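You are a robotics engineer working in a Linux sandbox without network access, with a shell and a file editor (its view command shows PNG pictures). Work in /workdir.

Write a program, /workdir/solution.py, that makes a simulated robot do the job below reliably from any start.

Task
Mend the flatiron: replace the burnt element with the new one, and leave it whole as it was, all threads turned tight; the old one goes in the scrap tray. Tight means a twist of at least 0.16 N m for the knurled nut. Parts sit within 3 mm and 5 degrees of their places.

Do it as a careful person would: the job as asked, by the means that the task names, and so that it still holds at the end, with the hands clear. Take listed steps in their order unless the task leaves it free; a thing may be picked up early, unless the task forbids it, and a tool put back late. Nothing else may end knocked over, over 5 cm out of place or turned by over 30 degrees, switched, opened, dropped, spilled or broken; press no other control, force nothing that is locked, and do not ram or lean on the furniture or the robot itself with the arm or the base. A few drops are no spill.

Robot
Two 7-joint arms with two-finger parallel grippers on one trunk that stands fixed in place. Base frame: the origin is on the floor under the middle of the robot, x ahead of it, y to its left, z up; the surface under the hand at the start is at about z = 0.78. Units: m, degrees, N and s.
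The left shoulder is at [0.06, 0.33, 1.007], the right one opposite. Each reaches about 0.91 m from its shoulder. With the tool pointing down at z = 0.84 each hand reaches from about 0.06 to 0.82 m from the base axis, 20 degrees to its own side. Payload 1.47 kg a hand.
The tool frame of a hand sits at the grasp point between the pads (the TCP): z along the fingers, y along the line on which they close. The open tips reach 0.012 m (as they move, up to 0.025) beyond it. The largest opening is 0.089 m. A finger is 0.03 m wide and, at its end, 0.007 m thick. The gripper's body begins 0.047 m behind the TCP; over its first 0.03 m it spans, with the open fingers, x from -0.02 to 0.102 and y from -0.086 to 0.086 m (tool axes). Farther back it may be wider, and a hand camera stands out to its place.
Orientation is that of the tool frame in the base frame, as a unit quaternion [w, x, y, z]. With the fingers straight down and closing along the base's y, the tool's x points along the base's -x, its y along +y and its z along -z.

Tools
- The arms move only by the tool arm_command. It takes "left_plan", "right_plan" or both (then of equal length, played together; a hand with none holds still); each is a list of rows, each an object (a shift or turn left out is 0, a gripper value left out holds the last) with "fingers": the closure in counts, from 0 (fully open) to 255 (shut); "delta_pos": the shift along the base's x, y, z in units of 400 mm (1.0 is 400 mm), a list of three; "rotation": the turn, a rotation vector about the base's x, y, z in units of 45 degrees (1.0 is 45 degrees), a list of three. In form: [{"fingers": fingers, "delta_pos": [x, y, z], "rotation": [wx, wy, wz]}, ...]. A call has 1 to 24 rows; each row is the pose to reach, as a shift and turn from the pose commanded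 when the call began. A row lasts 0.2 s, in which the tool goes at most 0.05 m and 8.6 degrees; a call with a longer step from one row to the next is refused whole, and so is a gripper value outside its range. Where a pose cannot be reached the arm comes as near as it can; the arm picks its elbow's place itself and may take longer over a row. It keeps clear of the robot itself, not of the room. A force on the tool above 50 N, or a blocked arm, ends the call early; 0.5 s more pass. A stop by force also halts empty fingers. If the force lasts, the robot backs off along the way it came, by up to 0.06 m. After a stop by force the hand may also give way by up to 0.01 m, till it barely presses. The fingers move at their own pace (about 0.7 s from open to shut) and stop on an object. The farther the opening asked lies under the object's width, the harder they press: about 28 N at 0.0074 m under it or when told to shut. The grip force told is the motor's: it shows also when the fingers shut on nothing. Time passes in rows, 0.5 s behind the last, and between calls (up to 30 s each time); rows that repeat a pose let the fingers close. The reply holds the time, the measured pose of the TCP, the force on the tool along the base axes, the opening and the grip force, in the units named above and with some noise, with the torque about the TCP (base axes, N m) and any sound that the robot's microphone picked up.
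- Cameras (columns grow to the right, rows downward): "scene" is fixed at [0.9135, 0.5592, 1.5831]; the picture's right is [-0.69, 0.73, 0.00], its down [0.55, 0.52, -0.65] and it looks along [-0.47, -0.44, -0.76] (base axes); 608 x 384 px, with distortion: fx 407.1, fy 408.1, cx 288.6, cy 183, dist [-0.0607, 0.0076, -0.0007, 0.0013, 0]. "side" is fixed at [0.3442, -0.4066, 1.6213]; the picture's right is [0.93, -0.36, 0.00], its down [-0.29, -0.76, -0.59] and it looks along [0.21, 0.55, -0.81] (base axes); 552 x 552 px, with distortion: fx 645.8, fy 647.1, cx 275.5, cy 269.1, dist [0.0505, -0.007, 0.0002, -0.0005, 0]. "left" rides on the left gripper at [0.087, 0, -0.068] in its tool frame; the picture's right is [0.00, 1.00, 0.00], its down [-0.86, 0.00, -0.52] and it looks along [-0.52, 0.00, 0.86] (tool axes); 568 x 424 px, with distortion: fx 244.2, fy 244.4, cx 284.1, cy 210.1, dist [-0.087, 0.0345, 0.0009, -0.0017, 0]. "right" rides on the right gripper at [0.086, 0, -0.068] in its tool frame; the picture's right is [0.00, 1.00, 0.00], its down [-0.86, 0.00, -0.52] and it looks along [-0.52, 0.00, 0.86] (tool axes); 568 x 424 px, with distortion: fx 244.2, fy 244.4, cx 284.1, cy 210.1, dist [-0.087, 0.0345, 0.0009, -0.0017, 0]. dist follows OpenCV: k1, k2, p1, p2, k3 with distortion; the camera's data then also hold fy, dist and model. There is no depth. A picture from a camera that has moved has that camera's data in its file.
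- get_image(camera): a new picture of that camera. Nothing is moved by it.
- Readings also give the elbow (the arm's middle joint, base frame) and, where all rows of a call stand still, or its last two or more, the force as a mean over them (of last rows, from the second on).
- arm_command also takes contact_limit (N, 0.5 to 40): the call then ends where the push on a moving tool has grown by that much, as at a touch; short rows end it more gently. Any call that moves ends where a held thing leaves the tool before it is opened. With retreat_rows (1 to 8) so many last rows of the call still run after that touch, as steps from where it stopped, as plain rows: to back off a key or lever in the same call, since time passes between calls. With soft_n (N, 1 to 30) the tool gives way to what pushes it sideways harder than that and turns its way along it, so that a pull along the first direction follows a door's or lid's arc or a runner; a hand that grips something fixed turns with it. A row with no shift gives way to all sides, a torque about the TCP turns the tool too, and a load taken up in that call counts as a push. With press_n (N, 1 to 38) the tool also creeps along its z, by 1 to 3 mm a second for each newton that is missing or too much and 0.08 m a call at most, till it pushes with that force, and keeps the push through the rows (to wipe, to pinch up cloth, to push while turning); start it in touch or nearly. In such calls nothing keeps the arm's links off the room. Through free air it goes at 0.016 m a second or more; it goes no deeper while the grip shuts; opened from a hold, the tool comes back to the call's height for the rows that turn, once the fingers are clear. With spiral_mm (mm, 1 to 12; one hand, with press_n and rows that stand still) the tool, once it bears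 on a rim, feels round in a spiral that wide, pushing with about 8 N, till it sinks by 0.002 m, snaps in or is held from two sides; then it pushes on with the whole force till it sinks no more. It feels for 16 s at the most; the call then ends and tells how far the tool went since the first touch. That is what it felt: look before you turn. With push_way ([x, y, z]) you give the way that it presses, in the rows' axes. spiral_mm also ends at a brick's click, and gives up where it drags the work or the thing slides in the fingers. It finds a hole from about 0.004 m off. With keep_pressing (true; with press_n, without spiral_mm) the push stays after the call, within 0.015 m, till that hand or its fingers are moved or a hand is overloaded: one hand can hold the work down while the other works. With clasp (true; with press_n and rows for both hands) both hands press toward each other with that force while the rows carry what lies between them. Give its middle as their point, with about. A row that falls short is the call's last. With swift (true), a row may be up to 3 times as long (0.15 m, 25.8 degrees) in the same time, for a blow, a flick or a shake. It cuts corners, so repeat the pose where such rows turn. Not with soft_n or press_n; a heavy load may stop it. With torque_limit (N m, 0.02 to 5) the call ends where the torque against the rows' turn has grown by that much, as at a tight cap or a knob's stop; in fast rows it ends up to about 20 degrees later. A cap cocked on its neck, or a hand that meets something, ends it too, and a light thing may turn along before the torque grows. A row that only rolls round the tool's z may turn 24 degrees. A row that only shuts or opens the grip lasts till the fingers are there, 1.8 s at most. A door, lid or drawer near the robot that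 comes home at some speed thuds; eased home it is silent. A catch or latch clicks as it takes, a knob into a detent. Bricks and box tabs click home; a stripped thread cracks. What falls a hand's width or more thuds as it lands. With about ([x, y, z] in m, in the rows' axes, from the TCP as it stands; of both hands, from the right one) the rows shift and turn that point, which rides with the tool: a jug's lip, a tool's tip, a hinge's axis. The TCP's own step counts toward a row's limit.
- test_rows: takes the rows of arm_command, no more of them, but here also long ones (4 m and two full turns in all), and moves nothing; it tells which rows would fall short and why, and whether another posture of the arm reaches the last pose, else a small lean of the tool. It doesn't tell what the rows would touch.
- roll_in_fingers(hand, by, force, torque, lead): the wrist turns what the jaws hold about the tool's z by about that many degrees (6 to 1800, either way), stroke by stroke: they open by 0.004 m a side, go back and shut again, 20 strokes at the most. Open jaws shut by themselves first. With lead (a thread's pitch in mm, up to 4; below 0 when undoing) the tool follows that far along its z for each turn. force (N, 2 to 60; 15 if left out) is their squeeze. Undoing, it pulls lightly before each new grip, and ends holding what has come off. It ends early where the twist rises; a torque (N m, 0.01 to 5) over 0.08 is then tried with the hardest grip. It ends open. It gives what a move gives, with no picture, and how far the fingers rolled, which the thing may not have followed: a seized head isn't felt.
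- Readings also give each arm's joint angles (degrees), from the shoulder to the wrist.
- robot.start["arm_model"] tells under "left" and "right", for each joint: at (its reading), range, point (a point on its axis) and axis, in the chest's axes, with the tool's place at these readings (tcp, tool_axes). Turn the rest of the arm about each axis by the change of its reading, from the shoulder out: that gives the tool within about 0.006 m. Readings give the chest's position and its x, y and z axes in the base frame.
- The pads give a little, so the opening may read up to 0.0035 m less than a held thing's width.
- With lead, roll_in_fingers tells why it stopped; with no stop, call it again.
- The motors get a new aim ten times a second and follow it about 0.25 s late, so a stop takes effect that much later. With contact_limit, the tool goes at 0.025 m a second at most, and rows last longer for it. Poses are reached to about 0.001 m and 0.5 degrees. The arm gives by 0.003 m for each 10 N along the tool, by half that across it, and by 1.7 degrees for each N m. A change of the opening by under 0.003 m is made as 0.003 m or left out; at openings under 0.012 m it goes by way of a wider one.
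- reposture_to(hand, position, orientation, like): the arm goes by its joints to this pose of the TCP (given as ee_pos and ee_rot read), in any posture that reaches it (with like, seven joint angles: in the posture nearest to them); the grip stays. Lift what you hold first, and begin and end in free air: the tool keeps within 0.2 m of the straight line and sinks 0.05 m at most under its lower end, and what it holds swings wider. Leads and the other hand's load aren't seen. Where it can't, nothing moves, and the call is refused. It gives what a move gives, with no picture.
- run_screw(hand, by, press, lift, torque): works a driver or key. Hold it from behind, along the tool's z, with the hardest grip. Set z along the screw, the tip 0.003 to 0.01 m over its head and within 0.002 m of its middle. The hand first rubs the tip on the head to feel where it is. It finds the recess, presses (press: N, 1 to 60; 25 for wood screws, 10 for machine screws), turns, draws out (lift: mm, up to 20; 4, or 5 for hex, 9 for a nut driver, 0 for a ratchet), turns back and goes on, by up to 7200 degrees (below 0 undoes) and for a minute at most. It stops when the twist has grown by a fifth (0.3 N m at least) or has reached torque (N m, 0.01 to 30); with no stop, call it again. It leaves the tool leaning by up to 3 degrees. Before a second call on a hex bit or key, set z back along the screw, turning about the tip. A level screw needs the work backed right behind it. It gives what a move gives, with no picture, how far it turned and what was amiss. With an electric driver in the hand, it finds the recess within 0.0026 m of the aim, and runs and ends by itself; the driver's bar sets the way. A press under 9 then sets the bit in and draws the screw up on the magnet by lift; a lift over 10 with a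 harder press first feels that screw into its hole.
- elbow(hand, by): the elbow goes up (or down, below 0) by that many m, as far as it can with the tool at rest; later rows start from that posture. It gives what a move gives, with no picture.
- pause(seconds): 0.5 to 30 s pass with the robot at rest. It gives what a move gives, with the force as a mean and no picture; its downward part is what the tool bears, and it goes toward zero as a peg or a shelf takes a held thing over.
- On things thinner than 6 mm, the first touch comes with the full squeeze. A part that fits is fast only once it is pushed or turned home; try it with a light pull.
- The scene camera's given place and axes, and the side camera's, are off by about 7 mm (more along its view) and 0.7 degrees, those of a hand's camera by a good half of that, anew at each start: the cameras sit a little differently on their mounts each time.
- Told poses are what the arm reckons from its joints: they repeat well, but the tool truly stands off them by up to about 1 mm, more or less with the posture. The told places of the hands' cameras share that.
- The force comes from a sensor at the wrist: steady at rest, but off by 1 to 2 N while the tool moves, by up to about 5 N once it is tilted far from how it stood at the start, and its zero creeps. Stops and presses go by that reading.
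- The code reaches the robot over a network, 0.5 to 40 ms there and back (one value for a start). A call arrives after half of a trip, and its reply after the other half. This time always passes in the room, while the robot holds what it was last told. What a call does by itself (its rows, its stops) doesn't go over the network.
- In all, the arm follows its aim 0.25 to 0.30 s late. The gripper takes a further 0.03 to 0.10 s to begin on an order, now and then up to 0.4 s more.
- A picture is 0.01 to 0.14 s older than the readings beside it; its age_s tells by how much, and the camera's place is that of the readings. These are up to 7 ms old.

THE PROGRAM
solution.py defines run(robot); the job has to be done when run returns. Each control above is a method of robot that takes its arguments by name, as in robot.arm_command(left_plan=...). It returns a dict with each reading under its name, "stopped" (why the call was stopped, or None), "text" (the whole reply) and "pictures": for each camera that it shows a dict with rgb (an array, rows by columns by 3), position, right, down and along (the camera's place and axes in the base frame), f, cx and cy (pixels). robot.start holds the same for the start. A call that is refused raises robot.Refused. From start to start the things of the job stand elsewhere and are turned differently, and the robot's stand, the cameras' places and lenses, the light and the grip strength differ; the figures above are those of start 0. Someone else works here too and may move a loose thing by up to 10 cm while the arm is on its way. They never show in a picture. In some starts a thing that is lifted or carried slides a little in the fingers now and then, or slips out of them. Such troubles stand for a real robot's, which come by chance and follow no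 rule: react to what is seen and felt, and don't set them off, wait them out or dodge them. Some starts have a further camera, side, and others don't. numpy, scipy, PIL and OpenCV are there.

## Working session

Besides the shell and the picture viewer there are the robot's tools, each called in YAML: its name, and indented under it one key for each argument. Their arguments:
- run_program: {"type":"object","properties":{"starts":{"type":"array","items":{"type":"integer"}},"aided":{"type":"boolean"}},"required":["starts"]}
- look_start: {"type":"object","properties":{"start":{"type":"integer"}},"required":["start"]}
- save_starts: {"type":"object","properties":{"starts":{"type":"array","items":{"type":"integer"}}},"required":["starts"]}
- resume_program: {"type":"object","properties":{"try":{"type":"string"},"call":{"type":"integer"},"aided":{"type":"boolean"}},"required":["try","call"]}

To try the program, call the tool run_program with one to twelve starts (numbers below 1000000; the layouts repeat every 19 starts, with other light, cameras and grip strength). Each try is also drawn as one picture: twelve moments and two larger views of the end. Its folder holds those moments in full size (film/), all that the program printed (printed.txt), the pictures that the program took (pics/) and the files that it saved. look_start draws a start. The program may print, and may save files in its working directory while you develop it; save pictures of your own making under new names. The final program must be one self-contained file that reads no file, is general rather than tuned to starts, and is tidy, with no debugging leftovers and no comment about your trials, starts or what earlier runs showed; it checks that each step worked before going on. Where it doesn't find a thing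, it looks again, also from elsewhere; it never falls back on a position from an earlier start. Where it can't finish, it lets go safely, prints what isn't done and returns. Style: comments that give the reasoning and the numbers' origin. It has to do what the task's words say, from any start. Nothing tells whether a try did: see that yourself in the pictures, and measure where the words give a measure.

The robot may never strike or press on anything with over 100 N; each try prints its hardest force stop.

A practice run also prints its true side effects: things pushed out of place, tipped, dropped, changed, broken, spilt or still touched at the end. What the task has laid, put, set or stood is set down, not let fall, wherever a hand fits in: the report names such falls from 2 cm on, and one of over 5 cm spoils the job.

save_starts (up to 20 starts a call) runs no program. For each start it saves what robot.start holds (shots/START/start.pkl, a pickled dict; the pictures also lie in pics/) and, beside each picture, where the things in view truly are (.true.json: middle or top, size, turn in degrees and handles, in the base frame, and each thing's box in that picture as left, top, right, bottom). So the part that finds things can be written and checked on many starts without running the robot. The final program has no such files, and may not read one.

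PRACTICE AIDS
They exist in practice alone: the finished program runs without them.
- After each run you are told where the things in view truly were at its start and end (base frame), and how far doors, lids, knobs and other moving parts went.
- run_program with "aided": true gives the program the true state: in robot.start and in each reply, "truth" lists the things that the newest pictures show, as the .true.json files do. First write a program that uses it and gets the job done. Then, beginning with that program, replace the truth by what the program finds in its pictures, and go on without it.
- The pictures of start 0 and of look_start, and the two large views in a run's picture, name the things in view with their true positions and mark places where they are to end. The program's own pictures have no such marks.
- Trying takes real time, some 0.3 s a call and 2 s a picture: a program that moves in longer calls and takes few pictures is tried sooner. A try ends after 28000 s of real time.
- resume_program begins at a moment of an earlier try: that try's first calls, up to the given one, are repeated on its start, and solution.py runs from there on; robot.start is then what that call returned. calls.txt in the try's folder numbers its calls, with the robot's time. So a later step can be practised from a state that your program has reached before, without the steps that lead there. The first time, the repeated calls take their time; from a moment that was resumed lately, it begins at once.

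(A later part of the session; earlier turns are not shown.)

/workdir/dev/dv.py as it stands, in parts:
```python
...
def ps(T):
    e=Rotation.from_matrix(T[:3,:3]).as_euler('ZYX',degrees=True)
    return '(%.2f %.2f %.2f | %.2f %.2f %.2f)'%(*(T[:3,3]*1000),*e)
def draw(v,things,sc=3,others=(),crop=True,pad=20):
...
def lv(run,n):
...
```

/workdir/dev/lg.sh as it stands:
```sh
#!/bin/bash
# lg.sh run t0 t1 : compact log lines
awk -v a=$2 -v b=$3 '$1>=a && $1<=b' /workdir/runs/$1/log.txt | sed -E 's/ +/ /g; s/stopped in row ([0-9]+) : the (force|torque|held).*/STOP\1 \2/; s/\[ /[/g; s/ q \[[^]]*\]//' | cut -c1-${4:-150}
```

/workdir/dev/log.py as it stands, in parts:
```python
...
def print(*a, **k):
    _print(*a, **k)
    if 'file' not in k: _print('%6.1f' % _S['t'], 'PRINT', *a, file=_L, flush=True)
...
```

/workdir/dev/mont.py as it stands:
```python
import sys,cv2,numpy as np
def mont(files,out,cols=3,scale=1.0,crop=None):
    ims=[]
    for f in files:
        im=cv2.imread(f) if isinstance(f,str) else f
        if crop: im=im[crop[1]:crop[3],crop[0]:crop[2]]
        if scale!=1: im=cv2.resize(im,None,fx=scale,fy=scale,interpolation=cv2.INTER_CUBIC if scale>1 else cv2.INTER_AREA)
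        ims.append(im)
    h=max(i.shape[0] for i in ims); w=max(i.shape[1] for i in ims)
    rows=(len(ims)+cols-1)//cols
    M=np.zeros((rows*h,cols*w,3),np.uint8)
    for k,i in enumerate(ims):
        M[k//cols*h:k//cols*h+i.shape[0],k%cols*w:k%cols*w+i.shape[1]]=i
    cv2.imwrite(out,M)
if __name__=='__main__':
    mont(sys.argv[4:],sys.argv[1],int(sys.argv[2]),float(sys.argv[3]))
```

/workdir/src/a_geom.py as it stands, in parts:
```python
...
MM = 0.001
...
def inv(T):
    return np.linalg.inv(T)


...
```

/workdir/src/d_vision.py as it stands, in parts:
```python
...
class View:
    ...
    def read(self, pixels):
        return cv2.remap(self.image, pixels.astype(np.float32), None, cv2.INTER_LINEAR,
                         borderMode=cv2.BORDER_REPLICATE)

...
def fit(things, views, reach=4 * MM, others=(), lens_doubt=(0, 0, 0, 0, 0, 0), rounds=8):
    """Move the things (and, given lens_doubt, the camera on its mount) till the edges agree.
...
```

```bash
cd /workdir && dev/lg.sh 013_start0 370 562 170 | grep -v "^ *[0-9.]* look" | head -150
```

```text
 371.1 . (572.3 397.7 833.2 | 175.6 7.6 3.5) lag [-0. -0.3 0.4] F [-0.2 -0.1 0.1] tz 0.01 op 54.9 0.0 
 372.4 . (572.2 397.7 833.4 | 175.6 7.6 3.5) lag [-0.1 -0.3 0.6] F [0.1 -0.3 0.1] tz 0.02 op 34.1 28.1 
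 374.6 . (572.2 397.7 863.4 | 175.6 7.7 3.5) lag [-0.1 -0.3 0.6] F [-0.2 -0.1 -0.2] tz 0.0 op 34.1 27.5 
 376.0 . (573.0 397.7 964.8 | 175.6 7.6 3.5) lag [0.7 -0.3 0.3] F [-0.2 0. -0.8] tz 0.01 op 34.1 27.6 
 376.0 MOUNT new element
 379.9 . (470.2 327.8 964.8 | 0.3 0.2 0.0) lag [0.2 -0.5 0.1] F [0. -0.1 0.2] tz 0.0 op 34.1 27.6 
 382.3 . (541.1 258.7 965.2 | -91.8 -0.1 0.1) lag [0.5 -0.2 0.7] F [-0.2 0. -0.3] tz 0.0 op 34.1 27.8 
 382.3 MEASURE_HOLD
 382.3 FIT new element [30] g1 score 0.50 tone 0.73 seen 176 (538.4 178.3 935.4 | -92.1 -0.3 0.3) ERR [0.1 -1.2 0.5] yaw -0.1 tilt 1
 382.3 => hold - nominal (1.4 -0.2 -0.0 | -0.3 -0.1 0.2) cpu 2.2
 386.5 . (540.4 260.0 936.8 | -91.2 0.0 0.0) lag [-0.1 -0.2 -0. ] F [-0.4 -0.2 -0.3] tz 0.0 op 34.1 27.9 
 387.5 . (540.7 260.2 936.9 | -91.2 0.4 -0.4) lag [0.2 0. 0.1] F [-0.6 -0.5 -0.4] tz 0.01 op 34.1 28.3 
 388.4 . (540.5 260.5 936.8 | -91.6 0.2 -0.0) lag [-0. 0.3 -0. ] F [-0.4 -0.6 -0.1] tz 0.01 op 34.1 27.5 
 389.4 . (540.7 260.2 936.7 | -91.2 -0.2 -0.4) lag [0.2 0. -0.1] F [-0.2 -0.4 -0.1] tz 0.0 op 34.1 27.8 
 391.2 . (540.2 260.3 927.7 | -91.2 -0.2 -0.4) lag [-0.3 0.1 -0.1] F [-0.2 -0.2 -0.2] tz 0.01 op 34.1 27.6 
 391.2 MEASURE_HOLD
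 391.2 FIT new element [31] g1 score 0.52 tone 0.75 seen 170 (538.1 179.8 897.9 | -91.5 -0.2 0.0) ERR [-0.2 -0.7 -0. ] yaw -0.5 tilt 1
 391.2 => hold - nominal (1.3 -0.3 -0.3 | -0.3 0.1 0.4) cpu 1.3
 396.5 . (540.8 260.3 853.4 | -91.2 -0.2 -0.4) lag [0.2 0. 26.2] F [0. -0.4 -0.5] tz 0.0 op 34.1 27.5 STOP17 force
 396.5 PRINT new element: it did not come to rest on its seat
 401.9 . (539.9 260.4 964.5 | -91.2 -0.2 -0.4) lag [-0.9 0.1 -0. ] F [-0.2 -0.5 -0.5] tz 0.01 op 34.1 27.7 
 401.9 LAY new element
 404.2 . (469.8 329.3 964.6 | -0.1 -0.1 -0.1) lag [-0.2 0.1 0.1] F [-0.2 -0.6 -0.1] tz 0.01 op 34.1 27.7 
 408.3 . (572.2 397.8 964.8 | 175.1 0.2 0.1) lag [-0.1 -0.2 0.3] F [-0.3 -0.8 -0.5] tz 0.01 op 34.1 28.0 
 408.3 MEASURE_HOLD
 408.3 FIT new element [32] g1 score 0.51 tone 0.73 seen 176 (493.0 404.5 929.5 | 174.9 3.8 0.3) ERR [-1. -0.6 -0.1] yaw -0.1 tilt 3
 408.3 => hold - nominal (0.6 -0.1 -5.0 | -0.2 3.6 0.2) cpu 1.2
 410.9 . (574.4 398.5 862.8 | 175.7 4.0 3.6) lag [-0.5 0.5 -0.4] F [-0.1 -0.2 -0.4] tz 0.01 op 34.1 28.0 
 412.9 . (575.0 398.0 838.2 | 175.7 4.0 3.6) lag [0.1 0. -0. ] F [-0.1 -0.1 -0.4] tz 0.0 op 34.1 27.8 
 414.5 . (575.2 398.1 833.6 | 175.7 4.0 3.6) lag [0.3 0.1 8.4] F [-0.4 -0.4 0.6] tz 0.02 op 34.1 27.8 STOP5 force
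 414.5 RELEASE
 415.6 . (575.2 398.1 833.6 | 175.7 4.0 3.6) lag [0. 0. 0.] F [-0.2 -0.5 0. ] tz 0.02 op 54.9 0.0 
 416.6 . (575.0 397.8 863.8 | 175.6 4.0 3.5) lag [-0.2 -0.3 0.2] F [-0.2 -0.2 -0.1] tz 0.0 op 54.9 0.1 
 418.0 . (574.9 397.9 950.2 | 175.7 4.2 3.5) lag [-0.3 -0.2 -0.3] F [-0.2 -0.4 0.2] tz 0.01 op 54.9 0.0 
 418.0 RELEASE
 418.0 FIND iron
 423.4 . (538.1 179.6 951.0 | -91.6 -0.2 0.1) lag [-0.2 -0.3 0.5] F [0.1 -0.1 -0.2] tz 0.0 op 54.9 0.1 
 423.4 FIT iron [33] g1 score 0.51 tone 0.55 seen 175 (537.9 179.8 784.1 | -91.6 0.0 0.0) ERR [-1.4 -0.2 0.1] yaw 0.4 tilt 0
 423.4 FIT iron [33] g4 score 0.51 tone 0.55 seen 175 (537.9 179.8 784.0 | -91.6 0.0 0.0) ERR [-1.4 -0.2 -0. ] yaw 0.4 tilt 0
 423.4 FIND new element
 431.3 . (572.8 398.1 950.9 | 175.5 0.0 -0.0) lag [0.2 -0. 0.4] F [-0.4 -0.6 0.1] tz 0.0 op 54.9 0.0 
 431.3 FIT new element [34] g1 score 0.76 tone 0.83 seen 241 (499.1 401.9 793.6 | 175.4 4.3 6.0) ERR [0.2 -0.6 -0.1] yaw 0.2 tilt 8
 431.3 DRAW_IN new element
 431.3 => False cpu 0.0
 431.3 PICK new element
 434.4 . (575.4 398.7 950.9 | 175.4 0.0 0.0) lag [-0.3 -0.2 0.4] F [-0.2 -0.3 0.1] tz 0.01 op 54.9 0.0 
 434.4 GRASP new element
 435.8 . (573.2 402.5 859.1 | 175.4 4.3 6.0) lag [-0.5 0.3 0. ] F [-0.4 -0.3 0.8] tz 0.01 op 54.9 0.1 
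 438.0 . (575.7 399.1 829.3 | 175.4 4.3 6.0) lag [0. 0.2 -0. ] F [-0.6 -0.5 0.2] tz 0.01 op 54.9 0.1 
 439.3 . (575.7 399.2 829.5 | 175.4 4.3 6.0) lag [0. 0.3 0.2] F [-0.6 -0.5 0.1] tz 0.02 op 34.1 27.3 
 441.5 . (575.7 399.3 859.4 | 175.4 4.3 6.0) lag [0. 0.4 0.1] F [-0.3 -0.1 -0.4] tz 0.0 op 34.1 27.9 
 442.9 . (575.5 398.9 964.9 | 175.4 4.3 5.9) lag [-0.2 0. 0.4] F [-0.7 -0.5 -0.5] tz 0.02 op 34.1 27.9 
 442.9 MOUNT new element
 446.8 . (470.1 329.5 964.8 | 0.2 0.0 -0.2) lag [0.1 0.7 0.1] F [-0.3 -0.1 -0.3] tz 0.0 op 34.1 28.0 
 449.1 . (540.3 258.9 964.3 | -91.5 0.2 -0.0) lag [0.2 0.2 -0.2] F [-0.5 -0.6 -0.2] tz 0.0 op 34.1 28.2 
 449.1 MEASURE_HOLD
 449.1 FIT new element [35] g1 score 0.48 tone 0.70 seen 169 (538.5 180.2 934.8 | -91.4 -0.9 0.3) ERR [0.3 0.8 1. ] yaw -0.4 tilt 1
 449.1 => hold - nominal (-0.3 0.1 0.4 | -0.0 -0.8 0.2) cpu 1.0
 452.1 . (539.9 257.9 936.9 | -91.8 0.9 -0.1) lag [-0.2 -0.1 -0.3] F [-0.4 -0.5 -0.1] tz 0.0 op 34.1 27.8 
 453.1 . (540.2 257.8 937.1 | -91.2 0.6 -0.4) lag [0.1 -0.2 -0.1] F [-0.6 -0.2 -0.2] tz -0.01 op 34.1 28.3 
 454.1 . (540.1 257.7 937.9 | -91.8 1.1 -0.1) lag [0. -0.3 0.7] F [-0.9 -0.2 -0.5] tz 0.0 op 34.1 27.8 
 455.8 . (540.2 257.8 928.6 | -91.6 1.0 -0.0) lag [0.1 -0.2 0.4] F [-0.5 -0.2 0. ] tz 0.0 op 34.1 28.0 
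 455.8 MEASURE_HOLD
 455.8 FIT new element [36] g1 score 0.51 tone 0.70 seen 171 (538.0 178.3 897.6 | -91.7 1.4 0.4) ERR [-0.3 -1.4 0.3] yaw 0.3 tilt 1
 455.8 => hold - nominal (1.0 0.2 0.1 | -0.0 0.6 0.4) cpu 1.4
 461.3 . (540.0 259.9 854.3 | -91.6 -0.1 -0.2) lag [-0.1 -0.1 28.3] F [-1.1 0. 0.6] tz -0.01 op 34.1 28.4 STOP18 force
 461.3 PRINT new element: it did not come to rest on its seat
 466.7 . (540.1 259.9 964.9 | -91.6 -0.1 -0.2) lag [0.1 0. 0.4] F [-0.3 -0.3 -0.4] tz 0.0 op 34.1 27.8 
 466.7 LAY new element
 469.1 . (470.0 329.7 965.1 | -0.2 0.0 0.2) lag [-0. 0.3 0.4] F [-0.4 -0.4 -0.3] tz -0.01 op 34.1 28.1 
 473.1 . (576.1 399.1 964.4 | 175.2 -0.0 -0.2) lag [0.4 0.2 -0.1] F [-0.4 -0.4 -0.3] tz -0.01 op 34.1 27.7 
 473.1 MEASURE_HOLD
 473.1 FIT new element [37] g1 score 0.54 tone 0.71 seen 176 (496.4 405.6 934.2 | 175.1 0.6 0.3) ERR [-1.1 -0.6 0.1] yaw 0.1 tilt 0
 473.1 => hold - nominal (1.0 0.2 -0.1 | -0.1 0.6 0.4) cpu 1.2
 475.9 . (576.8 398.8 859.0 | 175.3 3.9 5.6) lag [-0.2 -0. 0.3] F [-0.8 -0.2 -1. ] tz 0.01 op 34.1 28.1 
 477.8 . (577.1 399.0 833.5 | 175.2 3.8 5.6) lag [0.1 0.2 -0.2] F [-0.7 0. -0.5] tz 0.0 op 34.1 27.7 
 479.4 . (577.4 398.8 829.2 | 175.2 3.8 5.6) lag [0.4 -0. 8.5] F [-0.8 -0.3 0.6] tz 0.0 op 34.1 27.8 STOP5 force
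 479.4 RELEASE
 480.6 . (577.4 398.8 829.2 | 175.2 3.8 5.6) lag [0. 0. 0.] F [-0.4 -0.6 0.3] tz 0.01 op 54.9 0.0 
 481.6 . (576.4 399.0 859.4 | 175.2 3.8 5.6) lag [-1. 0.2 0.2] F [-0.4 -0.2 -0.1] tz 0.0 op 54.9 0.0 
 482.9 . (576.3 398.9 950.6 | 175.2 3.8 5.5) lag [-1.1 0.1 0.1] F [-0.7 0. 0.2] tz 0.0 op 54.9 0.1 
 482.9 RELEASE
 482.9 FIND iron
 488.3 . (537.4 179.8 950.4 | -91.5 0.0 0.3) lag [-0.5 0. -0.1] F [-0.1 -0.2 0. ] tz -0.01 op 54.9 0.1 
 488.3 FIT iron [38] g1 score 0.50 tone 0.58 seen 175 (537.9 179.8 784.0 | -91.7 0.0 0.0) ERR [-1.4 -0.2 -0. ] yaw 0.3 tilt 0
 488.3 FIT iron [38] g4 score 0.50 tone 0.58 seen 175 (537.9 179.8 784.0 | -91.7 0.0 0.0) ERR [-1.4 -0.1 0. ] yaw 0.3 tilt 0
 488.3 FIND new element
 496.2 . (575.7 398.7 950.6 | 175.0 0.0 0.0) lag [-0.4 -0.1 0.1] F [-0.4 -0.6 0.1] tz -0.01 op 54.9 0.1 
 496.2 FIT new element [39] g1 score 0.76 tone 0.84 seen 240 (500.5 401.8 793.8 | 175.2 4.2 6.2) ERR [-0.5 -0.6 0.1] yaw -0.1 tilt 8
 496.2 DRAW_IN new element
 496.2 => False cpu 0.0
 496.2 PICK new element
 499.1 . (577.5 398.6 950.4 | 175.0 -0.1 0.0) lag [0.4 0. -0.1] F [-0.9 -0.3 -0.1] tz -0.01 op 54.9 0.1 
 499.1 GRASP new element
 500.4 . (574.7 401.9 859.1 | 175.2 4.1 6.1) lag [-0.5 -0.1 0. ] F [-0.7 -0.6 0.1] tz 0.0 op 54.9 0.1 
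 502.4 . (576.7 398.1 829.1 | 175.1 4.1 6.3) lag [-0.4 -0.5 -0.2] F [-0.5 -0.2 0.4] tz 0.01 op 54.9 0.0 
 503.8 . (576.8 398.2 829.3 | 175.2 4.1 6.1) lag [-0.3 -0.4 -0. ] F [-0.4 -0.1 0.3] tz 0.01 op 34.1 27.8 
 505.8 . (576.9 398.6 859.4 | 175.1 4.2 6.2) lag [-0.2 0. 0.1] F [0.1 -0.5 0.3] tz -0.01 op 0.0 17.9 STOP8 held
 505.8 PRINT new element: it slipped out of the fingers
 505.8 RELEASE
 507.2 . (576.9 398.6 859.3 | 175.2 4.1 6.1) lag [0. 0. -0.1] F [-0.2 -0.3 0.2] tz -0.01 op 55.2 0.0 
 508.1 . (576.9 398.9 889.2 | 175.2 4.2 6.1) lag [0. 0.3 -0.2] F [-0.2 -0.1 0.1] tz -0.01 op 55.2 0.1 
 509.3 . (577.4 398.9 950.1 | 175.2 4.2 6.1) lag [0.5 0.3 -0.4] F [-0.4 -0.3 0.1] tz 0.0 op 55.2 0.2 
 509.3 RELEASE
 509.3 FIND iron
 514.6 . (537.9 179.7 950.7 | -91.6 -0.2 0.0) lag [-0. -0.1 0.2] F [-0.5 -0.5 -0.1] tz 0.0 op 55.2 0.1 
 514.6 FIT iron [40] g1 score 0.49 tone 0.53 seen 175 (538.0 179.6 784.0 | -91.7 0.0 0.0) ERR [-1.3 -0.3 -0. ] yaw 0.3 tilt 0
 514.6 FIT iron [40] g4 score 0.49 tone 0.53 seen 175 (538.0 179.6 784.0 | -91.7 0.0 0.0) ERR [-1.3 -0.3 -0. ] yaw 0.3 tilt 0
 514.6 FIND new element
 523.1 . (577.2 399.2 950.8 | 174.8 0.1 -0.0) lag [0.3 0.6 0.3] F [-0.6 -0.5 0. ] tz -0.01 op 55.2 0.0 
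 523.1 FIT new element [41] g1 score 0.76 tone 0.84 seen 244 (506.5 399.3 794.2 | 174.8 4.7 6.6) ERR [-0.5 -0.9 -0.6] yaw -0.4 tilt 8
 523.1 DRAW_IN new element
 523.1 => False cpu 0.0
 523.1 PICK new element
 529.1 . (582.7 395.8 950.0 | 174.8 0.1 -0.0) lag [-0.1 -0.1 -0.5] F [-0.6 -0.1 0.4] tz -0.01 op 55.2 0.1 
 529.1 GRASP new element
 530.5 . (580.4 399.5 859.8 | 175.0 4.7 6.7) lag [-0.3 -0. -0.2] F [-0.3 -0.2 0.2] tz 0.0 op 55.2 0.1 
 532.6 . (583.0 396.0 830.6 | 175.0 4.7 6.7) lag [0.2 0.1 0.3] F [-0.1 -0.3 -0.1] tz 0.0 op 55.2 0.0 
 534.0 . (582.9 396.1 830.7 | 175.0 4.7 6.7) lag [0.1 0.2 0.4] F [-0.4 -0.3 0.2] tz 0.01 op 34.1 27.5 
 536.2 . (583.0 396.1 860.2 | 175.0 4.8 6.7) lag [0.2 0.2 -0.1] F [-0.6 -0.3 -0.1] tz 0.0 op 34.1 28.0 
 537.5 . (582.4 396.3 964.6 | 175.0 4.7 6.7) lag [-0.4 0.4 0.1] F [-0.2 -0.6 -0.4] tz 0.0 op 34.1 28.2 
 537.5 MOUNT new element
 541.4 . (470.3 327.4 964.7 | 0.1 0.0 -0.0) lag [0.3 -0.1 0.1] F [-0.3 -0.3 -0.8] tz -0.01 op 34.1 27.9 
 543.8 . (540.1 258.5 964.6 | -91.6 -0.0 -0.2) lag [-0.3 -0.1 0.1] F [-0.8 -0.7 -0.4] tz -0.01 op 34.1 28.5 
 543.8 MEASURE_HOLD
 543.8 FIT new element [42] g1 score 0.47 tone 0.73 seen 176 (537.7 179.1 929.6 | -91.7 3.8 -0.2) ERR [-0.5 -0.9 -0. ] yaw 0.3 tilt 3
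 543.8 => hold - nominal (0.4 -0.1 -5.2 | -0.1 4.0 -0.2) cpu 1.8
 547.6 . (540.4 261.2 936.3 | -91.6 -4.1 0.3) lag [0.1 -0. 0.2] F [-0.9 -0.5 -0.3] tz 0.0 op 34.1 28.0 
 548.6 . (540.3 261.1 936.2 | -91.5 -3.6 0.0) lag [-0. -0.1 0.1] F [-0.8 -1.2 -0.1] tz -0.01 op 34.1 27.6 
 550.3 . (540.6 261.4 926.6 | -91.5 -3.6 -0.1) lag [0.3 0.2 -0.5] F [-0.4 -0.5 -0.3] tz 0.0 op 34.1 28.1 
 550.3 MEASURE_HOLD
 550.3 FIT new element [43] g1 score 0.50 tone 0.74 seen 170 (538.4 179.9 896.6 | -91.6 0.3 -0.1) ERR [-0.8 -0.6 -0.5] yaw 0.4 tilt 0
 550.3 => hold - nominal (0.3 -0.1 -5.4 | -0.1 4.1 -0.1) cpu 1.3
 556.6 . (540.5 261.3 826.2 | -91.5 -3.7 0.1) lag [0.2 -0. -0.3] F [-0.5 -0.4 -0.1] tz -0.01 op 34.1 27.8 
 557.9 . (540.4 261.4 823.1 | -91.5 -3.6 -0.1) lag [0.1 0.1 5.6] F [-0.8 -0.5 0.7] tz -0.01 op 34.1 27.7 STOP4 force
 557.9 RELEASE
 559.1 . (540.4 261.4 823.1 | -91.5 -3.6 -0.1) lag [0. 0. 0.] F [-0.7 -0.5 0. ] tz 0.0 op 54.9 0.1 
 560.7 . (539.8 261.2 950.8 | -91.5 -4.1 0.2) lag [-0.6 -0.2 0.3] F [-0.5 -0.6 0.3] tz -0.01 op 54.9 0.1 
 560.7 FIND new element
 561.7 . (538.0 179.8 951.0 | -91.6 -0.2 0.1) lag [-0. 0.2 0.5] F [-0.5 -0.5 -0.1] tz -0.01 op 54.9 0.0 
 561.7 FIT iron [44] g1 score 0.68 tone 0.72 seen 413 (538.7 180.7 784.1 | -91.8 0.0 0.0) ERR [-0.6 0.7 0.1] yaw 0.2 tilt 0
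 561.7 TRANSFER pressure plate
 561.7 RELEASE
 561.7 FIND iron
```

```bash
cd /workdir && dev/lg.sh 013_start0 636 718 170 | grep -v "^ *[0-9.]* look" | head -110
```

```text
 636.1 . (538.2 180.5 950.1 | -91.6 0.2 -0.1) lag [0.1 -0.2 -0.4] F [-0.6 -0.3 0.1] tz -0.03 op 55.2 0.0 
 636.1 FIT iron [54] g1 score 0.61 tone 0.44 seen 213 (538.8 180.1 783.9 | -91.5 0.0 0.0) ERR [-0.5 0.1 -0.1] yaw 0.5 tilt 0
 636.1 TRANSFER handle
 636.1 RELEASE
 636.1 FIND iron
 637.5 . (538.9 179.8 950.6 | -91.6 0.2 -0.1) lag [0.1 -0.3 0.1] F [-0.4 -0.5 0.3] tz -0.03 op 55.2 0.1 
 637.5 FIT iron [55] g1 score 0.62 tone 0.47 seen 232 (538.7 180.2 783.9 | -91.5 0.0 0.0) ERR [-0.5 0.2 -0.1] yaw 0.5 tilt 0
 637.5 FIND handle
 640.0 . (428.9 30.6 950.7 | -90.3 -0.0 -0.2) lag [1. 1.1 0.2] F [-0.8 -0.5 0.2] tz -0.03 op 55.5 0.2 
 640.0 FIT handle [56] g1 score 0.71 tone 0.52 seen 202 (428.1 29.6 780.5 | -90.1 -0.1 0.1) ERR [0.1 -1.3 0.5] yaw -0.1 tilt 0
 640.0 DRAW_IN handle
 640.0 => False cpu 0.0
 640.0 PICK handle
 640.0 GRASP handle
 642.5 . (428.5 29.6 884.0 | -90.3 -0.0 -0.2) lag [0.6 -0.1 -0.5] F [-0.2 -0.6 -0.1] tz -0.02 op 55.5 0.1 
 644.7 . (428.3 29.9 854.5 | -90.3 -0.0 -0.2) lag [0.3 0.2 -0. ] F [-0.3 -0.3 0.4] tz -0.02 op 55.2 0.1 
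 646.1 . (428.3 29.9 854.6 | -90.3 -0.0 -0.2) lag [0.3 0.2 0.1] F [-0.8 0. 0.9] tz -0.03 op 23.9 27.5 
 648.2 . (428.2 30.0 884.4 | -90.3 -0.0 -0.2) lag [0.2 0.3 -0.1] F [-0.4 -0.5 -0.9] tz -0.03 op 23.9 27.5 
 649.6 . (427.7 29.7 996.9 | -90.3 -0.0 -0.2) lag [-0.3 -0. 0.4] F [-0.4 -0.8 -0.9] tz -0.03 op 23.9 27.8 
 649.6 MOUNT handle
 651.6 . (538.9 179.3 996.2 | -91.5 -0.0 -0.2) lag [0.2 -0.9 -0.3] F [-0.3 -0.8 -0.8] tz -0.04 op 23.9 28.0 
 651.6 MEASURE_HOLD
 651.6 FIT handle [57] g1 score 0.54 tone 0.27 seen 180 (539.0 178.7 922.1 | -91.5 0.0 -0.1) ERR [0.3 -1.3 1.1] yaw -0.5 tilt 0
 651.6 => hold - nominal (0.4 0.2 -0.1 | 0.1 0.1 -0.0) cpu 0.7
 651.6 FIT iron [57] g1 score 0.69 tone 0.50 seen 182 (538.6 180.5 783.9 | -91.3 0.0 0.0) ERR [-0.7 0.5 -0.1] yaw 0.7 tilt 0
 655.1 . (538.6 181.8 979.9 | -91.5 -0.0 -0.2) lag [0.2 0.7 -0.5] F [-0.1 -0.4 -1.4] tz -0.02 op 23.9 28.1 
 656.1 . (538.3 180.4 980.7 | -91.5 -0.4 0.2) lag [-0.1 -0.7 0.3] F [-0.2 -0.6 -0.8] tz -0.02 op 23.9 28.1 
 657.1 . (537.9 181.3 980.4 | -91.5 -0.0 -0.2) lag [-0.5 0.2 -0. ] F [-0.4 -0.6 -0.8] tz -0.03 op 23.9 27.6 
 658.0 . (538.4 180.5 980.8 | -91.5 -0.0 -0.2) lag [0. -0.6 0.4] F [-0.5 -0.5 -1. ] tz -0.03 op 23.9 28.3 
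 659.8 . (538.8 180.2 974.2 | -91.5 -0.1 -0.1) lag [0.4 -0.9 2.8] F [-0.4 -0.8 -1.2] tz -0.03 op 23.9 27.9 STOP6 force
 660.8 . (538.8 180.2 984.5 | -91.5 -0.0 -0.2) lag [0. 0. 0.3] F [-0.1 -0.5 -0.8] tz -0.03 op 23.9 28.0 
 660.8 MEASURE_HOLD
 660.8 FIT handle [58] g1 score 0.55 tone 0.27 seen 189 (539.0 179.5 910.5 | -91.5 -0.1 0.0) ERR [0.2 -1.5 0.5] yaw -0.5 tilt 0
 660.8 => hold - nominal (0.5 0.3 -0.0 | 0.1 0.1 0.1) cpu 0.7
 662.5 . (539.1 180.1 980.7 | -91.5 -0.0 -0.2) lag [0.7 0.3 0.3] F [-0.3 -0.9 -0.4] tz -0.03 op 23.9 27.6 
 663.5 . (538.3 179.4 980.4 | -91.5 -0.0 -0.2) lag [-0.1 -0.4 -0. ] F [-0.3 -0.5 -0.6] tz -0.02 op 23.9 28.4 
 665.2 . (537.9 179.8 971.5 | -91.5 -0.0 -0.2) lag [-0.5 0. 0.1] F [-0.5 -0.7 -0.8] tz -0.02 op 23.9 27.8 
 665.2 MEASURE_HOLD
 665.2 FIT handle [59] g1 score 0.46 tone 0.39 seen 189 (537.9 179.6 896.5 | -91.5 1.7 -0.1) ERR [-0.8 -2.5 -0.2] yaw -0.5 tilt 0
 665.2 => hold - nominal (-0.0 0.1 -1.0 | 0.0 1.9 -0.0) cpu 1.2
 670.3 . (537.9 180.3 899.8 | -91.6 -1.5 0.2) lag [-0.5 -1.4 2. ] F [1. -2. -2.1] tz -0.05 op 23.9 28.1 STOP16 force
 670.3 PRINT handle: it did not come to rest on its seat
 675.1 . (537.8 180.3 997.6 | -91.6 -1.5 0.3) lag [-0.1 0. 1.1] F [-0.2 -0.5 -1.1] tz -0.03 op 23.9 28.0 
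 675.1 LAY handle
 676.3 . (427.4 29.9 996.0 | -90.0 0.0 -0.2) lag [-0.1 -0.1 -0.5] F [-0.2 -0.6 -0.9] tz -0.03 op 23.9 28.3 
 676.3 MEASURE_HOLD
 676.3 FIT handle [60] g1 score 0.71 tone 0.29 seen 189 (427.5 29.9 921.6 | -90.0 0.3 -0.0) ERR [-0.5 -1.3 0.7] yaw -0.0 tilt 0
 676.3 => hold - nominal (-0.2 0.1 -0.4 | -0.0 0.5 0.0) cpu 0.8
 678.5 . (427.0 30.6 884.5 | -89.8 -0.3 -0.0) lag [-0.4 0.2 0.1] F [0. -0.7 -0.7] tz -0.03 op 23.9 28.1 
 680.5 . (426.7 30.9 859.3 | -89.8 -0.3 -0.0) lag [-0.7 0.5 -0.1] F [-0.4 -0.8 -0.8] tz -0.03 op 23.9 28.2 
 682.1 . (427.9 29.8 855.0 | -89.8 -0.2 -0.0) lag [0.5 -0.6 8.6] F [0. -0.3 1. ] tz -0.03 op 23.9 28.1 STOP6 force
 682.1 RELEASE
 683.3 . (427.9 29.8 855.0 | -89.8 -0.2 -0.0) lag [0. 0. 0.] F [-0.3 -0.3 0.4] tz -0.02 op 55.2 0.0 
 684.3 . (427.1 30.8 885.1 | -89.8 -0.2 -0.0) lag [-0.8 1. 0.1] F [-0.7 -0.6 0.3] tz -0.03 op 55.2 0.0 
 685.4 . (426.8 30.6 950.0 | -89.8 -0.2 -0.0) lag [-1.1 0.8 -0.5] F [-0.3 -0.6 0.4] tz -0.03 op 55.2 0.1 
 685.4 RELEASE
 685.4 FIND iron
 687.4 . (537.6 179.1 950.5 | -91.3 0.0 0.2) lag [-1. -1.4 -0. ] F [-0.4 -0.6 0.1] tz -0.03 op 55.2 0.0 
 687.4 FIT iron [61] g1 score 0.61 tone 0.50 seen 222 (538.8 180.1 783.8 | -91.5 0.0 0.0) ERR [-0.4 0.1 -0.2] yaw 0.5 tilt 0
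 687.4 FIND handle
 690.1 . (428.7 30.5 950.8 | -89.7 -0.1 0.1) lag [0.7 1.1 0.3] F [-0.3 -0.6 0.3] tz -0.03 op 55.2 0.1 
 690.1 FIT handle [62] g1 score 0.71 tone 0.48 seen 202 (428.1 29.7 780.5 | -90.0 0.1 0.0) ERR [0.1 -1.4 0.5] yaw 0.0 tilt 0
 690.1 DRAW_IN handle
 690.1 => False cpu 0.0
 690.1 PICK handle
 690.1 GRASP handle
 692.7 . (428.2 30.3 884.8 | -89.7 -0.1 0.1) lag [0.2 0.9 0.3] F [-0.3 -0.2 0.2] tz -0.04 op 55.2 0.0 
 694.7 . (428.4 29.6 854.9 | -89.7 -0.1 0.1) lag [0.3 0.1 0.4] F [-0.6 -0.3 0.3] tz -0.03 op 55.2 0.0 
 696.1 . (428.4 29.6 855.0 | -90.1 -0.1 0.1) lag [0.3 0.1 0.5] F [-0.3 -0.3 0.5] tz -0.04 op 23.9 27.9 
 698.2 . (428.5 29.0 884.9 | -90.1 -0.1 0.1) lag [0.4 -0.5 0.4] F [-0.6 -0.8 -0.9] tz -0.04 op 23.9 28.3 
 699.6 . (428.6 29.6 996.4 | -90.0 0.2 0.0) lag [0.5 0.1 -0.1] F [0. -0.3 -0.9] tz -0.04 op 23.9 28.3 
 699.6 MOUNT handle
 700.8 . (540.0 181.5 997.1 | -91.5 0.0 0.0) lag [1.2 1.4 0.6] F [-0.3 -0.5 -0.4] tz -0.02 op 23.9 27.9 
 700.8 MEASURE_HOLD
 700.8 FIT handle [63] g1 score 0.55 tone 0.31 seen 180 (540.1 181.4 923.0 | -91.4 0.2 -0.2) ERR [0.4 -1.8 1.1] yaw -0.4 tilt 0
 700.8 => hold - nominal (0.0 -0.1 -0.1 | 0.1 0.3 -0.3) cpu 0.5
 700.8 FIT iron [63] g1 score 0.69 tone 0.50 seen 180 (538.9 180.3 783.8 | -91.4 0.0 0.0) ERR [-0.3 0.3 -0.2] yaw 0.6 tilt 0
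 703.3 . (539.0 180.7 980.5 | -91.5 -0.2 0.4) lag [0.4 -0. 0.1] F [-0.2 -0.5 -1.1] tz -0.02 op 23.9 28.2 
 704.2 . (539.0 180.6 980.6 | -91.5 -0.2 0.4) lag [0.4 -0.1 0.2] F [-0.1 -0.8 -0.9] tz -0.02 op 23.9 27.5 
 705.2 . (537.7 181.0 980.4 | -91.5 -0.6 0.1) lag [-0.9 0.3 0. ] F [-0.3 -0.2 -1.1] tz -0.04 op 23.9 27.7 
 706.2 . (539.0 180.7 980.0 | -91.5 -0.2 0.4) lag [0.4 -0. -0.4] F [-0.4 -0.6 -0.6] tz -0.04 op 23.9 27.7 
 707.9 . (538.9 180.1 970.8 | -91.6 -0.3 0.3) lag [0.3 -0.6 -0.6] F [-1.1 -1. -1.1] tz -0.07 op 23.9 27.8 
 707.9 MEASURE_HOLD
 707.9 FIT handle [64] g1 score 0.53 tone 0.34 seen 181 (539.1 179.2 896.8 | -91.6 -0.3 -0.1) ERR [-0.6 -1.6 0.7] yaw -0.6 tilt 0
 707.9 => hold - nominal (0.3 -0.3 -0.0 | 0.0 0.2 -0.5) cpu 0.7
 712.4 . (538.8 179.9 896.7 | -91.6 -0.2 0.5) lag [0.2 -0.9 -0.2] F [-2.3 -2.1 -0.1] tz -0.1 op 23.9 28.1 
 713.8 . (538.6 179.8 893.0 | -91.6 -0.1 0.6) lag [0. -1. 5.1] F [-1.6 -1.3 0. ] tz -0.12 op 23.9 28.4 STOP4 force
 713.8 RELEASE
 715.0 . (539.3 180.5 893.0 | -91.6 -0.1 0.6) lag [0.7 0.7 0. ] F [-0.4 -0.7 0.1] tz -0.04 op 55.2 0.1 
 716.2 . (538.6 180.9 950.6 | -91.6 -0.1 0.6) lag [0. 1.1 0.1] F [-0.2 -0.6 -0.1] tz -0.04 op 55.2 0.0 
 716.2 FIND handle
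 717.1 . (539.4 181.5 950.2 | -91.1 -0.1 -0.2) lag [0.5 1.2 -0.3] F [0.1 -0.4 0.2] tz -0.04 op 55.2 0.2 
 717.1 FIT iron [65] g1 score 0.58 tone 0.48 seen 333 (539.0 180.4 783.8 | -91.9 0.0 0.0) ERR [-0.3 0.4 -0.2] yaw 0.1 tilt 0
 717.1 FASTEN nut
 717.1 TRANSFER nut
 717.1 RELEASE
 717.1 FIND iron
```

```bash
cd /workdir && cat > dev/t8.py <<'E'
exec(open('dev/dv.py').read())
ims=[]
for run,n in (('013_start10',48),('013_start0',57)):
    v=lv(run,n); t=fit([v.held],[v],4*MM,[v.iron]); print(ps(inv(v.hand)@t.pose),t.score)
    a=draw(v,[t],4,[v.iron],crop=False)[4*20:4*424,4*170:4*400]
    b=cv2.resize(v.image.astype(np.uint8)[...,::-1].copy(),None,fx=4,fy=4,interpolation=cv2.INTER_CUBIC)[4*20:4*424,4*170:4*400]
    ims+=[a,b]
cv2.imwrite('v/h.png',cv2.resize(np.hstack(ims[:3]),None,fx=.7,fy=.7,interpolation=cv2.INTER_AREA))
E
python3 dev/t8.py; for r in 0 1 10 13; do echo == $r; grep -E "FIT iron|TRANSFER" runs/013_start$r/log.txt | sed -E 's/ +/ /g; s/ tone [0-9.]+//; s/ tilt.*//; s/ 0.0 0.0\)/)/' | awk '/TRANSFER/{print; n=0; next} n<1{print; n++}' | cut -c1-120| head -26; done
```

```text
(1.44 -0.16 -74.40 | -0.06 -0.13 -0.21) 0.5938543642315468
(0.40 0.20 -74.07 | 0.09 0.13 -0.01) 0.5375250237216378
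== 0
 12.4 FIT iron [1, 2] g3 score 0.53 seen 1238 (537.0 174.2 780.4 | -91.2) ERR [-2.2 -5.8 -3.6] yaw -0.2
 59.0 TRANSFER nut
 70.3 FIT iron [9] g1 score 0.59 seen 450 (538.7 179.7 783.9 | -91.6) ERR [-0.6 -0.3 -0.1] yaw -0.6
 145.0 TRANSFER nut
 147.3 FIT iron [12] g1 score 0.60 seen 365 (539.1 179.9 783.9 | -91.5) ERR [-0.2 -0.1 -0.1] yaw -0.5
 223.8 TRANSFER handle
 225.2 FIT iron [15] g1 score 0.57 seen 354 (539.0 180.4 783.8 | -91.6) ERR [-0.3 0.4 -0.2] yaw -0.6
 249.0 TRANSFER hood
 251.2 FIT iron [18] g1 score 0.67 seen 217 (538.7 180.6 783.8 | -91.5) ERR [-0.6 0.6 -0.2] yaw -0.5
 277.6 TRANSFER pressure plate
 280.9 FIT iron [21] g1 score 0.53 seen 434 (538.9 179.3 783.9 | -91.6) ERR [-0.4 -0.7 -0.1] yaw -0.6
 312.7 TRANSFER burnt element
 324.6 FIT iron [25] g1 score 0.58 seen 402 (538.0 180.4 784.1 | -91.6) ERR [-1.2 0.4 0.1] yaw 0.4
 355.3 TRANSFER new element
 357.2 FIT iron [28] g1 score 0.51 seen 175 (538.3 179.9 784.1 | -91.6) ERR [-1. -0.1 0.1] yaw 0.4
 561.7 TRANSFER pressure plate
 564.0 FIT iron [45] g1 score 0.68 seen 413 (538.2 180.7 784.2 | -91.7) ERR [-1.1 0.7 0.2] yaw 0.3
 597.3 TRANSFER hood
 597.3 FIT iron [50] g1 score 0.52 seen 434 (538.2 180.6 784.2 | -91.8) ERR [-1.1 0.6 0.2] yaw 0.2
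 636.1 TRANSFER handle
 637.5 FIT iron [55] g1 score 0.62 seen 232 (538.7 180.2 783.9 | -91.5) ERR [-0.5 0.2 -0.1] yaw 0.5
 717.1 TRANSFER nut
 718.8 FIT iron [66] g1 score 0.59 seen 330 (539.1 180.5 783.9 | -91.8) ERR [-0.2 0.5 -0.1] yaw 0.2
 822.2 TRANSFER nut
 823.5 FIT iron [73] g1 score 0.53 seen 421 (538.8 180.8 783.9 | -91.9) ERR [ 0.5 -0.2 -0.1] yaw 0.1
== 1
 17.5 FIT iron [1, 2] g3 score 0.63 seen 1170 (661.7 187.6 789.7 | -80.9) ERR [-3.7 -1.2 5.7] yaw 0.1
 64.8 TRANSFER nut
 71.0 FIT iron [9] g1 score 0.60 seen 426 (665.5 188.2 783.9 | -80.5) ERR [ 0.2 -0.7 -0.1] yaw 0.5
 144.8 TRANSFER nut
 146.2 FIT iron [12] g1 score 0.60 seen 349 (665.2 185.6 783.9 | -81.1) ERR [-0.3 -3.3 -0.1] yaw -0.1
 219.8 TRANSFER handle
 222.5 FIT iron [15] g1 score 0.59 seen 321 (665.2 187.8 783.9 | -81.1) ERR [-0.3 -0.1 -0.1] yaw -0.1
 247.8 TRANSFER hood
 249.8 FIT iron [18] g1 score 0.67 seen 195 (665.6 188.8 783.8 | -81.1) ERR [ 0.2 0.9 -0.2] yaw -0.1
 278.2 TRANSFER pressure plate
 283.4 FIT iron [21] g1 score 0.52 seen 431 (665.6 186.6 783.9 | -81.0) ERR [ 0.2 -1.3 -0.1] yaw -0.0
 314.6 TRANSFER burnt element
 327.4 FIT iron [25] g1 score 0.60 seen 402 (665.1 186.8 784.1 | -80.7) ERR [-0.3 -1. 0.1] yaw 0.3
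 357.7 TRANSFER new element
 359.8 FIT iron [28] g1 score 0.53 seen 175 (665.8 188.1 784.1 | -80.8) ERR [0.3 0.2 0.1] yaw 0.2
 402.1 TRANSFER pressure plate
 405.1 FIT iron [33] g1 score 0.69 seen 413 (665.7 187.8 784.2 | -81.2) ERR [ 0.3 -0.1 0.2] yaw -0.2
 434.6 TRANSFER hood
 439.6 FIT iron [38] g1 score 0.53 seen 434 (665.6 187.5 784.2 | -81.1) ERR [ 0.1 -0.4 0.2] yaw -0.1
 477.3 TRANSFER handle
 478.7 FIT iron [43] g1 score 0.68 seen 188 (665.4 186.8 784.1 | -81.5) ERR [-0.1 -1.1 0.1] yaw -0.5
 507.0 TRANSFER nut
 508.9 FIT iron [48] g1 score 0.57 seen 328 (665.7 188.9 784.1 | -81.2) ERR [0.3 1. 0.1] yaw -0.2
 609.9 TRANSFER nut
 611.4 FIT iron [55] g1 score 0.50 seen 387 (666.0 187.4 784.0 | -81.9) ERR [ 0.4 -0.5 0. ] yaw -0.9
== 10
 17.5 FIT iron [1, 2] g3 score 0.58 seen 881 (698.7 119.6 786.4 | -77.6) ERR [-6.1 1.8 2.4] yaw 0.4
 75.4 TRANSFER nut
 75.4 FIT iron [10] g1 score 0.60 seen 397 (680.2 128.0 784.2 | -78.1) ERR [0.3 0.3 0.2] yaw -0.1
 155.8 TRANSFER nut
 157.6 FIT iron [13] g1 score 0.59 seen 346 (679.7 127.9 784.2 | -78.2) ERR [-0.2 -0.9 0.2] yaw -0.2
 233.4 TRANSFER handle
 236.4 FIT iron [16] g1 score 0.57 seen 304 (679.6 128.8 784.2 | -78.3) ERR [-0.4 -0. 0.2] yaw -0.3
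 260.1 TRANSFER hood
 262.6 FIT iron [19] g1 score 0.61 seen 179 (679.6 128.6 784.1 | -78.3) ERR [-0.4 -0.2 0.1] yaw -0.3
 290.8 TRANSFER pressure plate
 295.6 FIT iron [22] g1 score 0.53 seen 434 (679.8 128.1 784.2 | -78.3) ERR [-0.2 -0.7 0.2] yaw -0.3
 326.2 TRANSFER burnt element
 338.9 FIT iron [26] g1 score 0.58 seen 402 (678.8 128.9 784.2 | -78.2) ERR [-1.1 0.1 0.2] yaw -0.2
 373.8 TRANSFER new element
 379.2 FIT iron [29] g1 score 0.50 seen 175 (679.5 128.5 784.2 | -78.3) ERR [-0.5 -0.3 0.2] yaw -0.3
 451.6 TRANSFER pressure plate
 453.6 FIT iron [36] g1 score 0.69 seen 413 (679.4 129.3 784.4 | -78.3) ERR [-0.5 1.5 0.4] yaw -0.3
 482.5 TRANSFER hood
 486.9 FIT iron [41] g1 score 0.55 seen 434 (679.6 129.9 783.8 | -78.1) ERR [-0.3 2.2 -0.2] yaw -0.1
 523.8 TRANSFER handle
 525.4 FIT iron [46] g1 score 0.59 seen 180 (680.3 128.5 783.9 | -78.6) ERR [ 0.2 0.7 -0.1] yaw -0.6
== 13
 17.6 FIT iron [1, 2] g3 score 0.60 seen 1245 (587.7 96.1 780.8 | -96.4) ERR [-3.4 -0.9 -3.2] yaw -0.4
 64.4 TRANSFER nut
 70.4 FIT iron [9] g1 score 0.62 seen 422 (591.9 96.9 784.0 | -95.8) ERR [ 0.9 -0. -0. ] yaw 0.2
 145.3 TRANSFER nut
 146.8 FIT iron [12] g1 score 0.58 seen 385 (592.5 97.7 784.0 | -95.7) ERR [1.5 0.7 0. ] yaw 0.3
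 221.5 TRANSFER handle
 223.0 FIT iron [15] g1 score 0.60 seen 352 (592.6 99.5 784.0 | -95.3) ERR [ 1.7 1.6 -0. ] yaw -0.3
 245.4 TRANSFER hood
 247.9 FIT iron [18] g1 score 0.70 seen 205 (592.5 98.5 783.9 | -95.5) ERR [ 1.5 0.5 -0.1] yaw -0.5
 275.1 TRANSFER pressure plate
 278.1 FIT iron [21] g1 score 0.56 seen 434 (592.5 97.9 784.0 | -95.5) ERR [ 1.6 -0.1 -0. ] yaw -0.5
 307.8 TRANSFER burnt element
 320.2 FIT iron [25] g1 score 0.62 seen 402 (591.9 98.5 784.0 | -95.5) ERR [1. 0.6 0. ] yaw 0.5
 351.6 TRANSFER new element
 354.5 FIT iron [28] g1 score 0.50 seen 175 (592.1 97.8 784.0 | -95.6) ERR [ 1.1 -0.1 0. ] yaw 0.4
```

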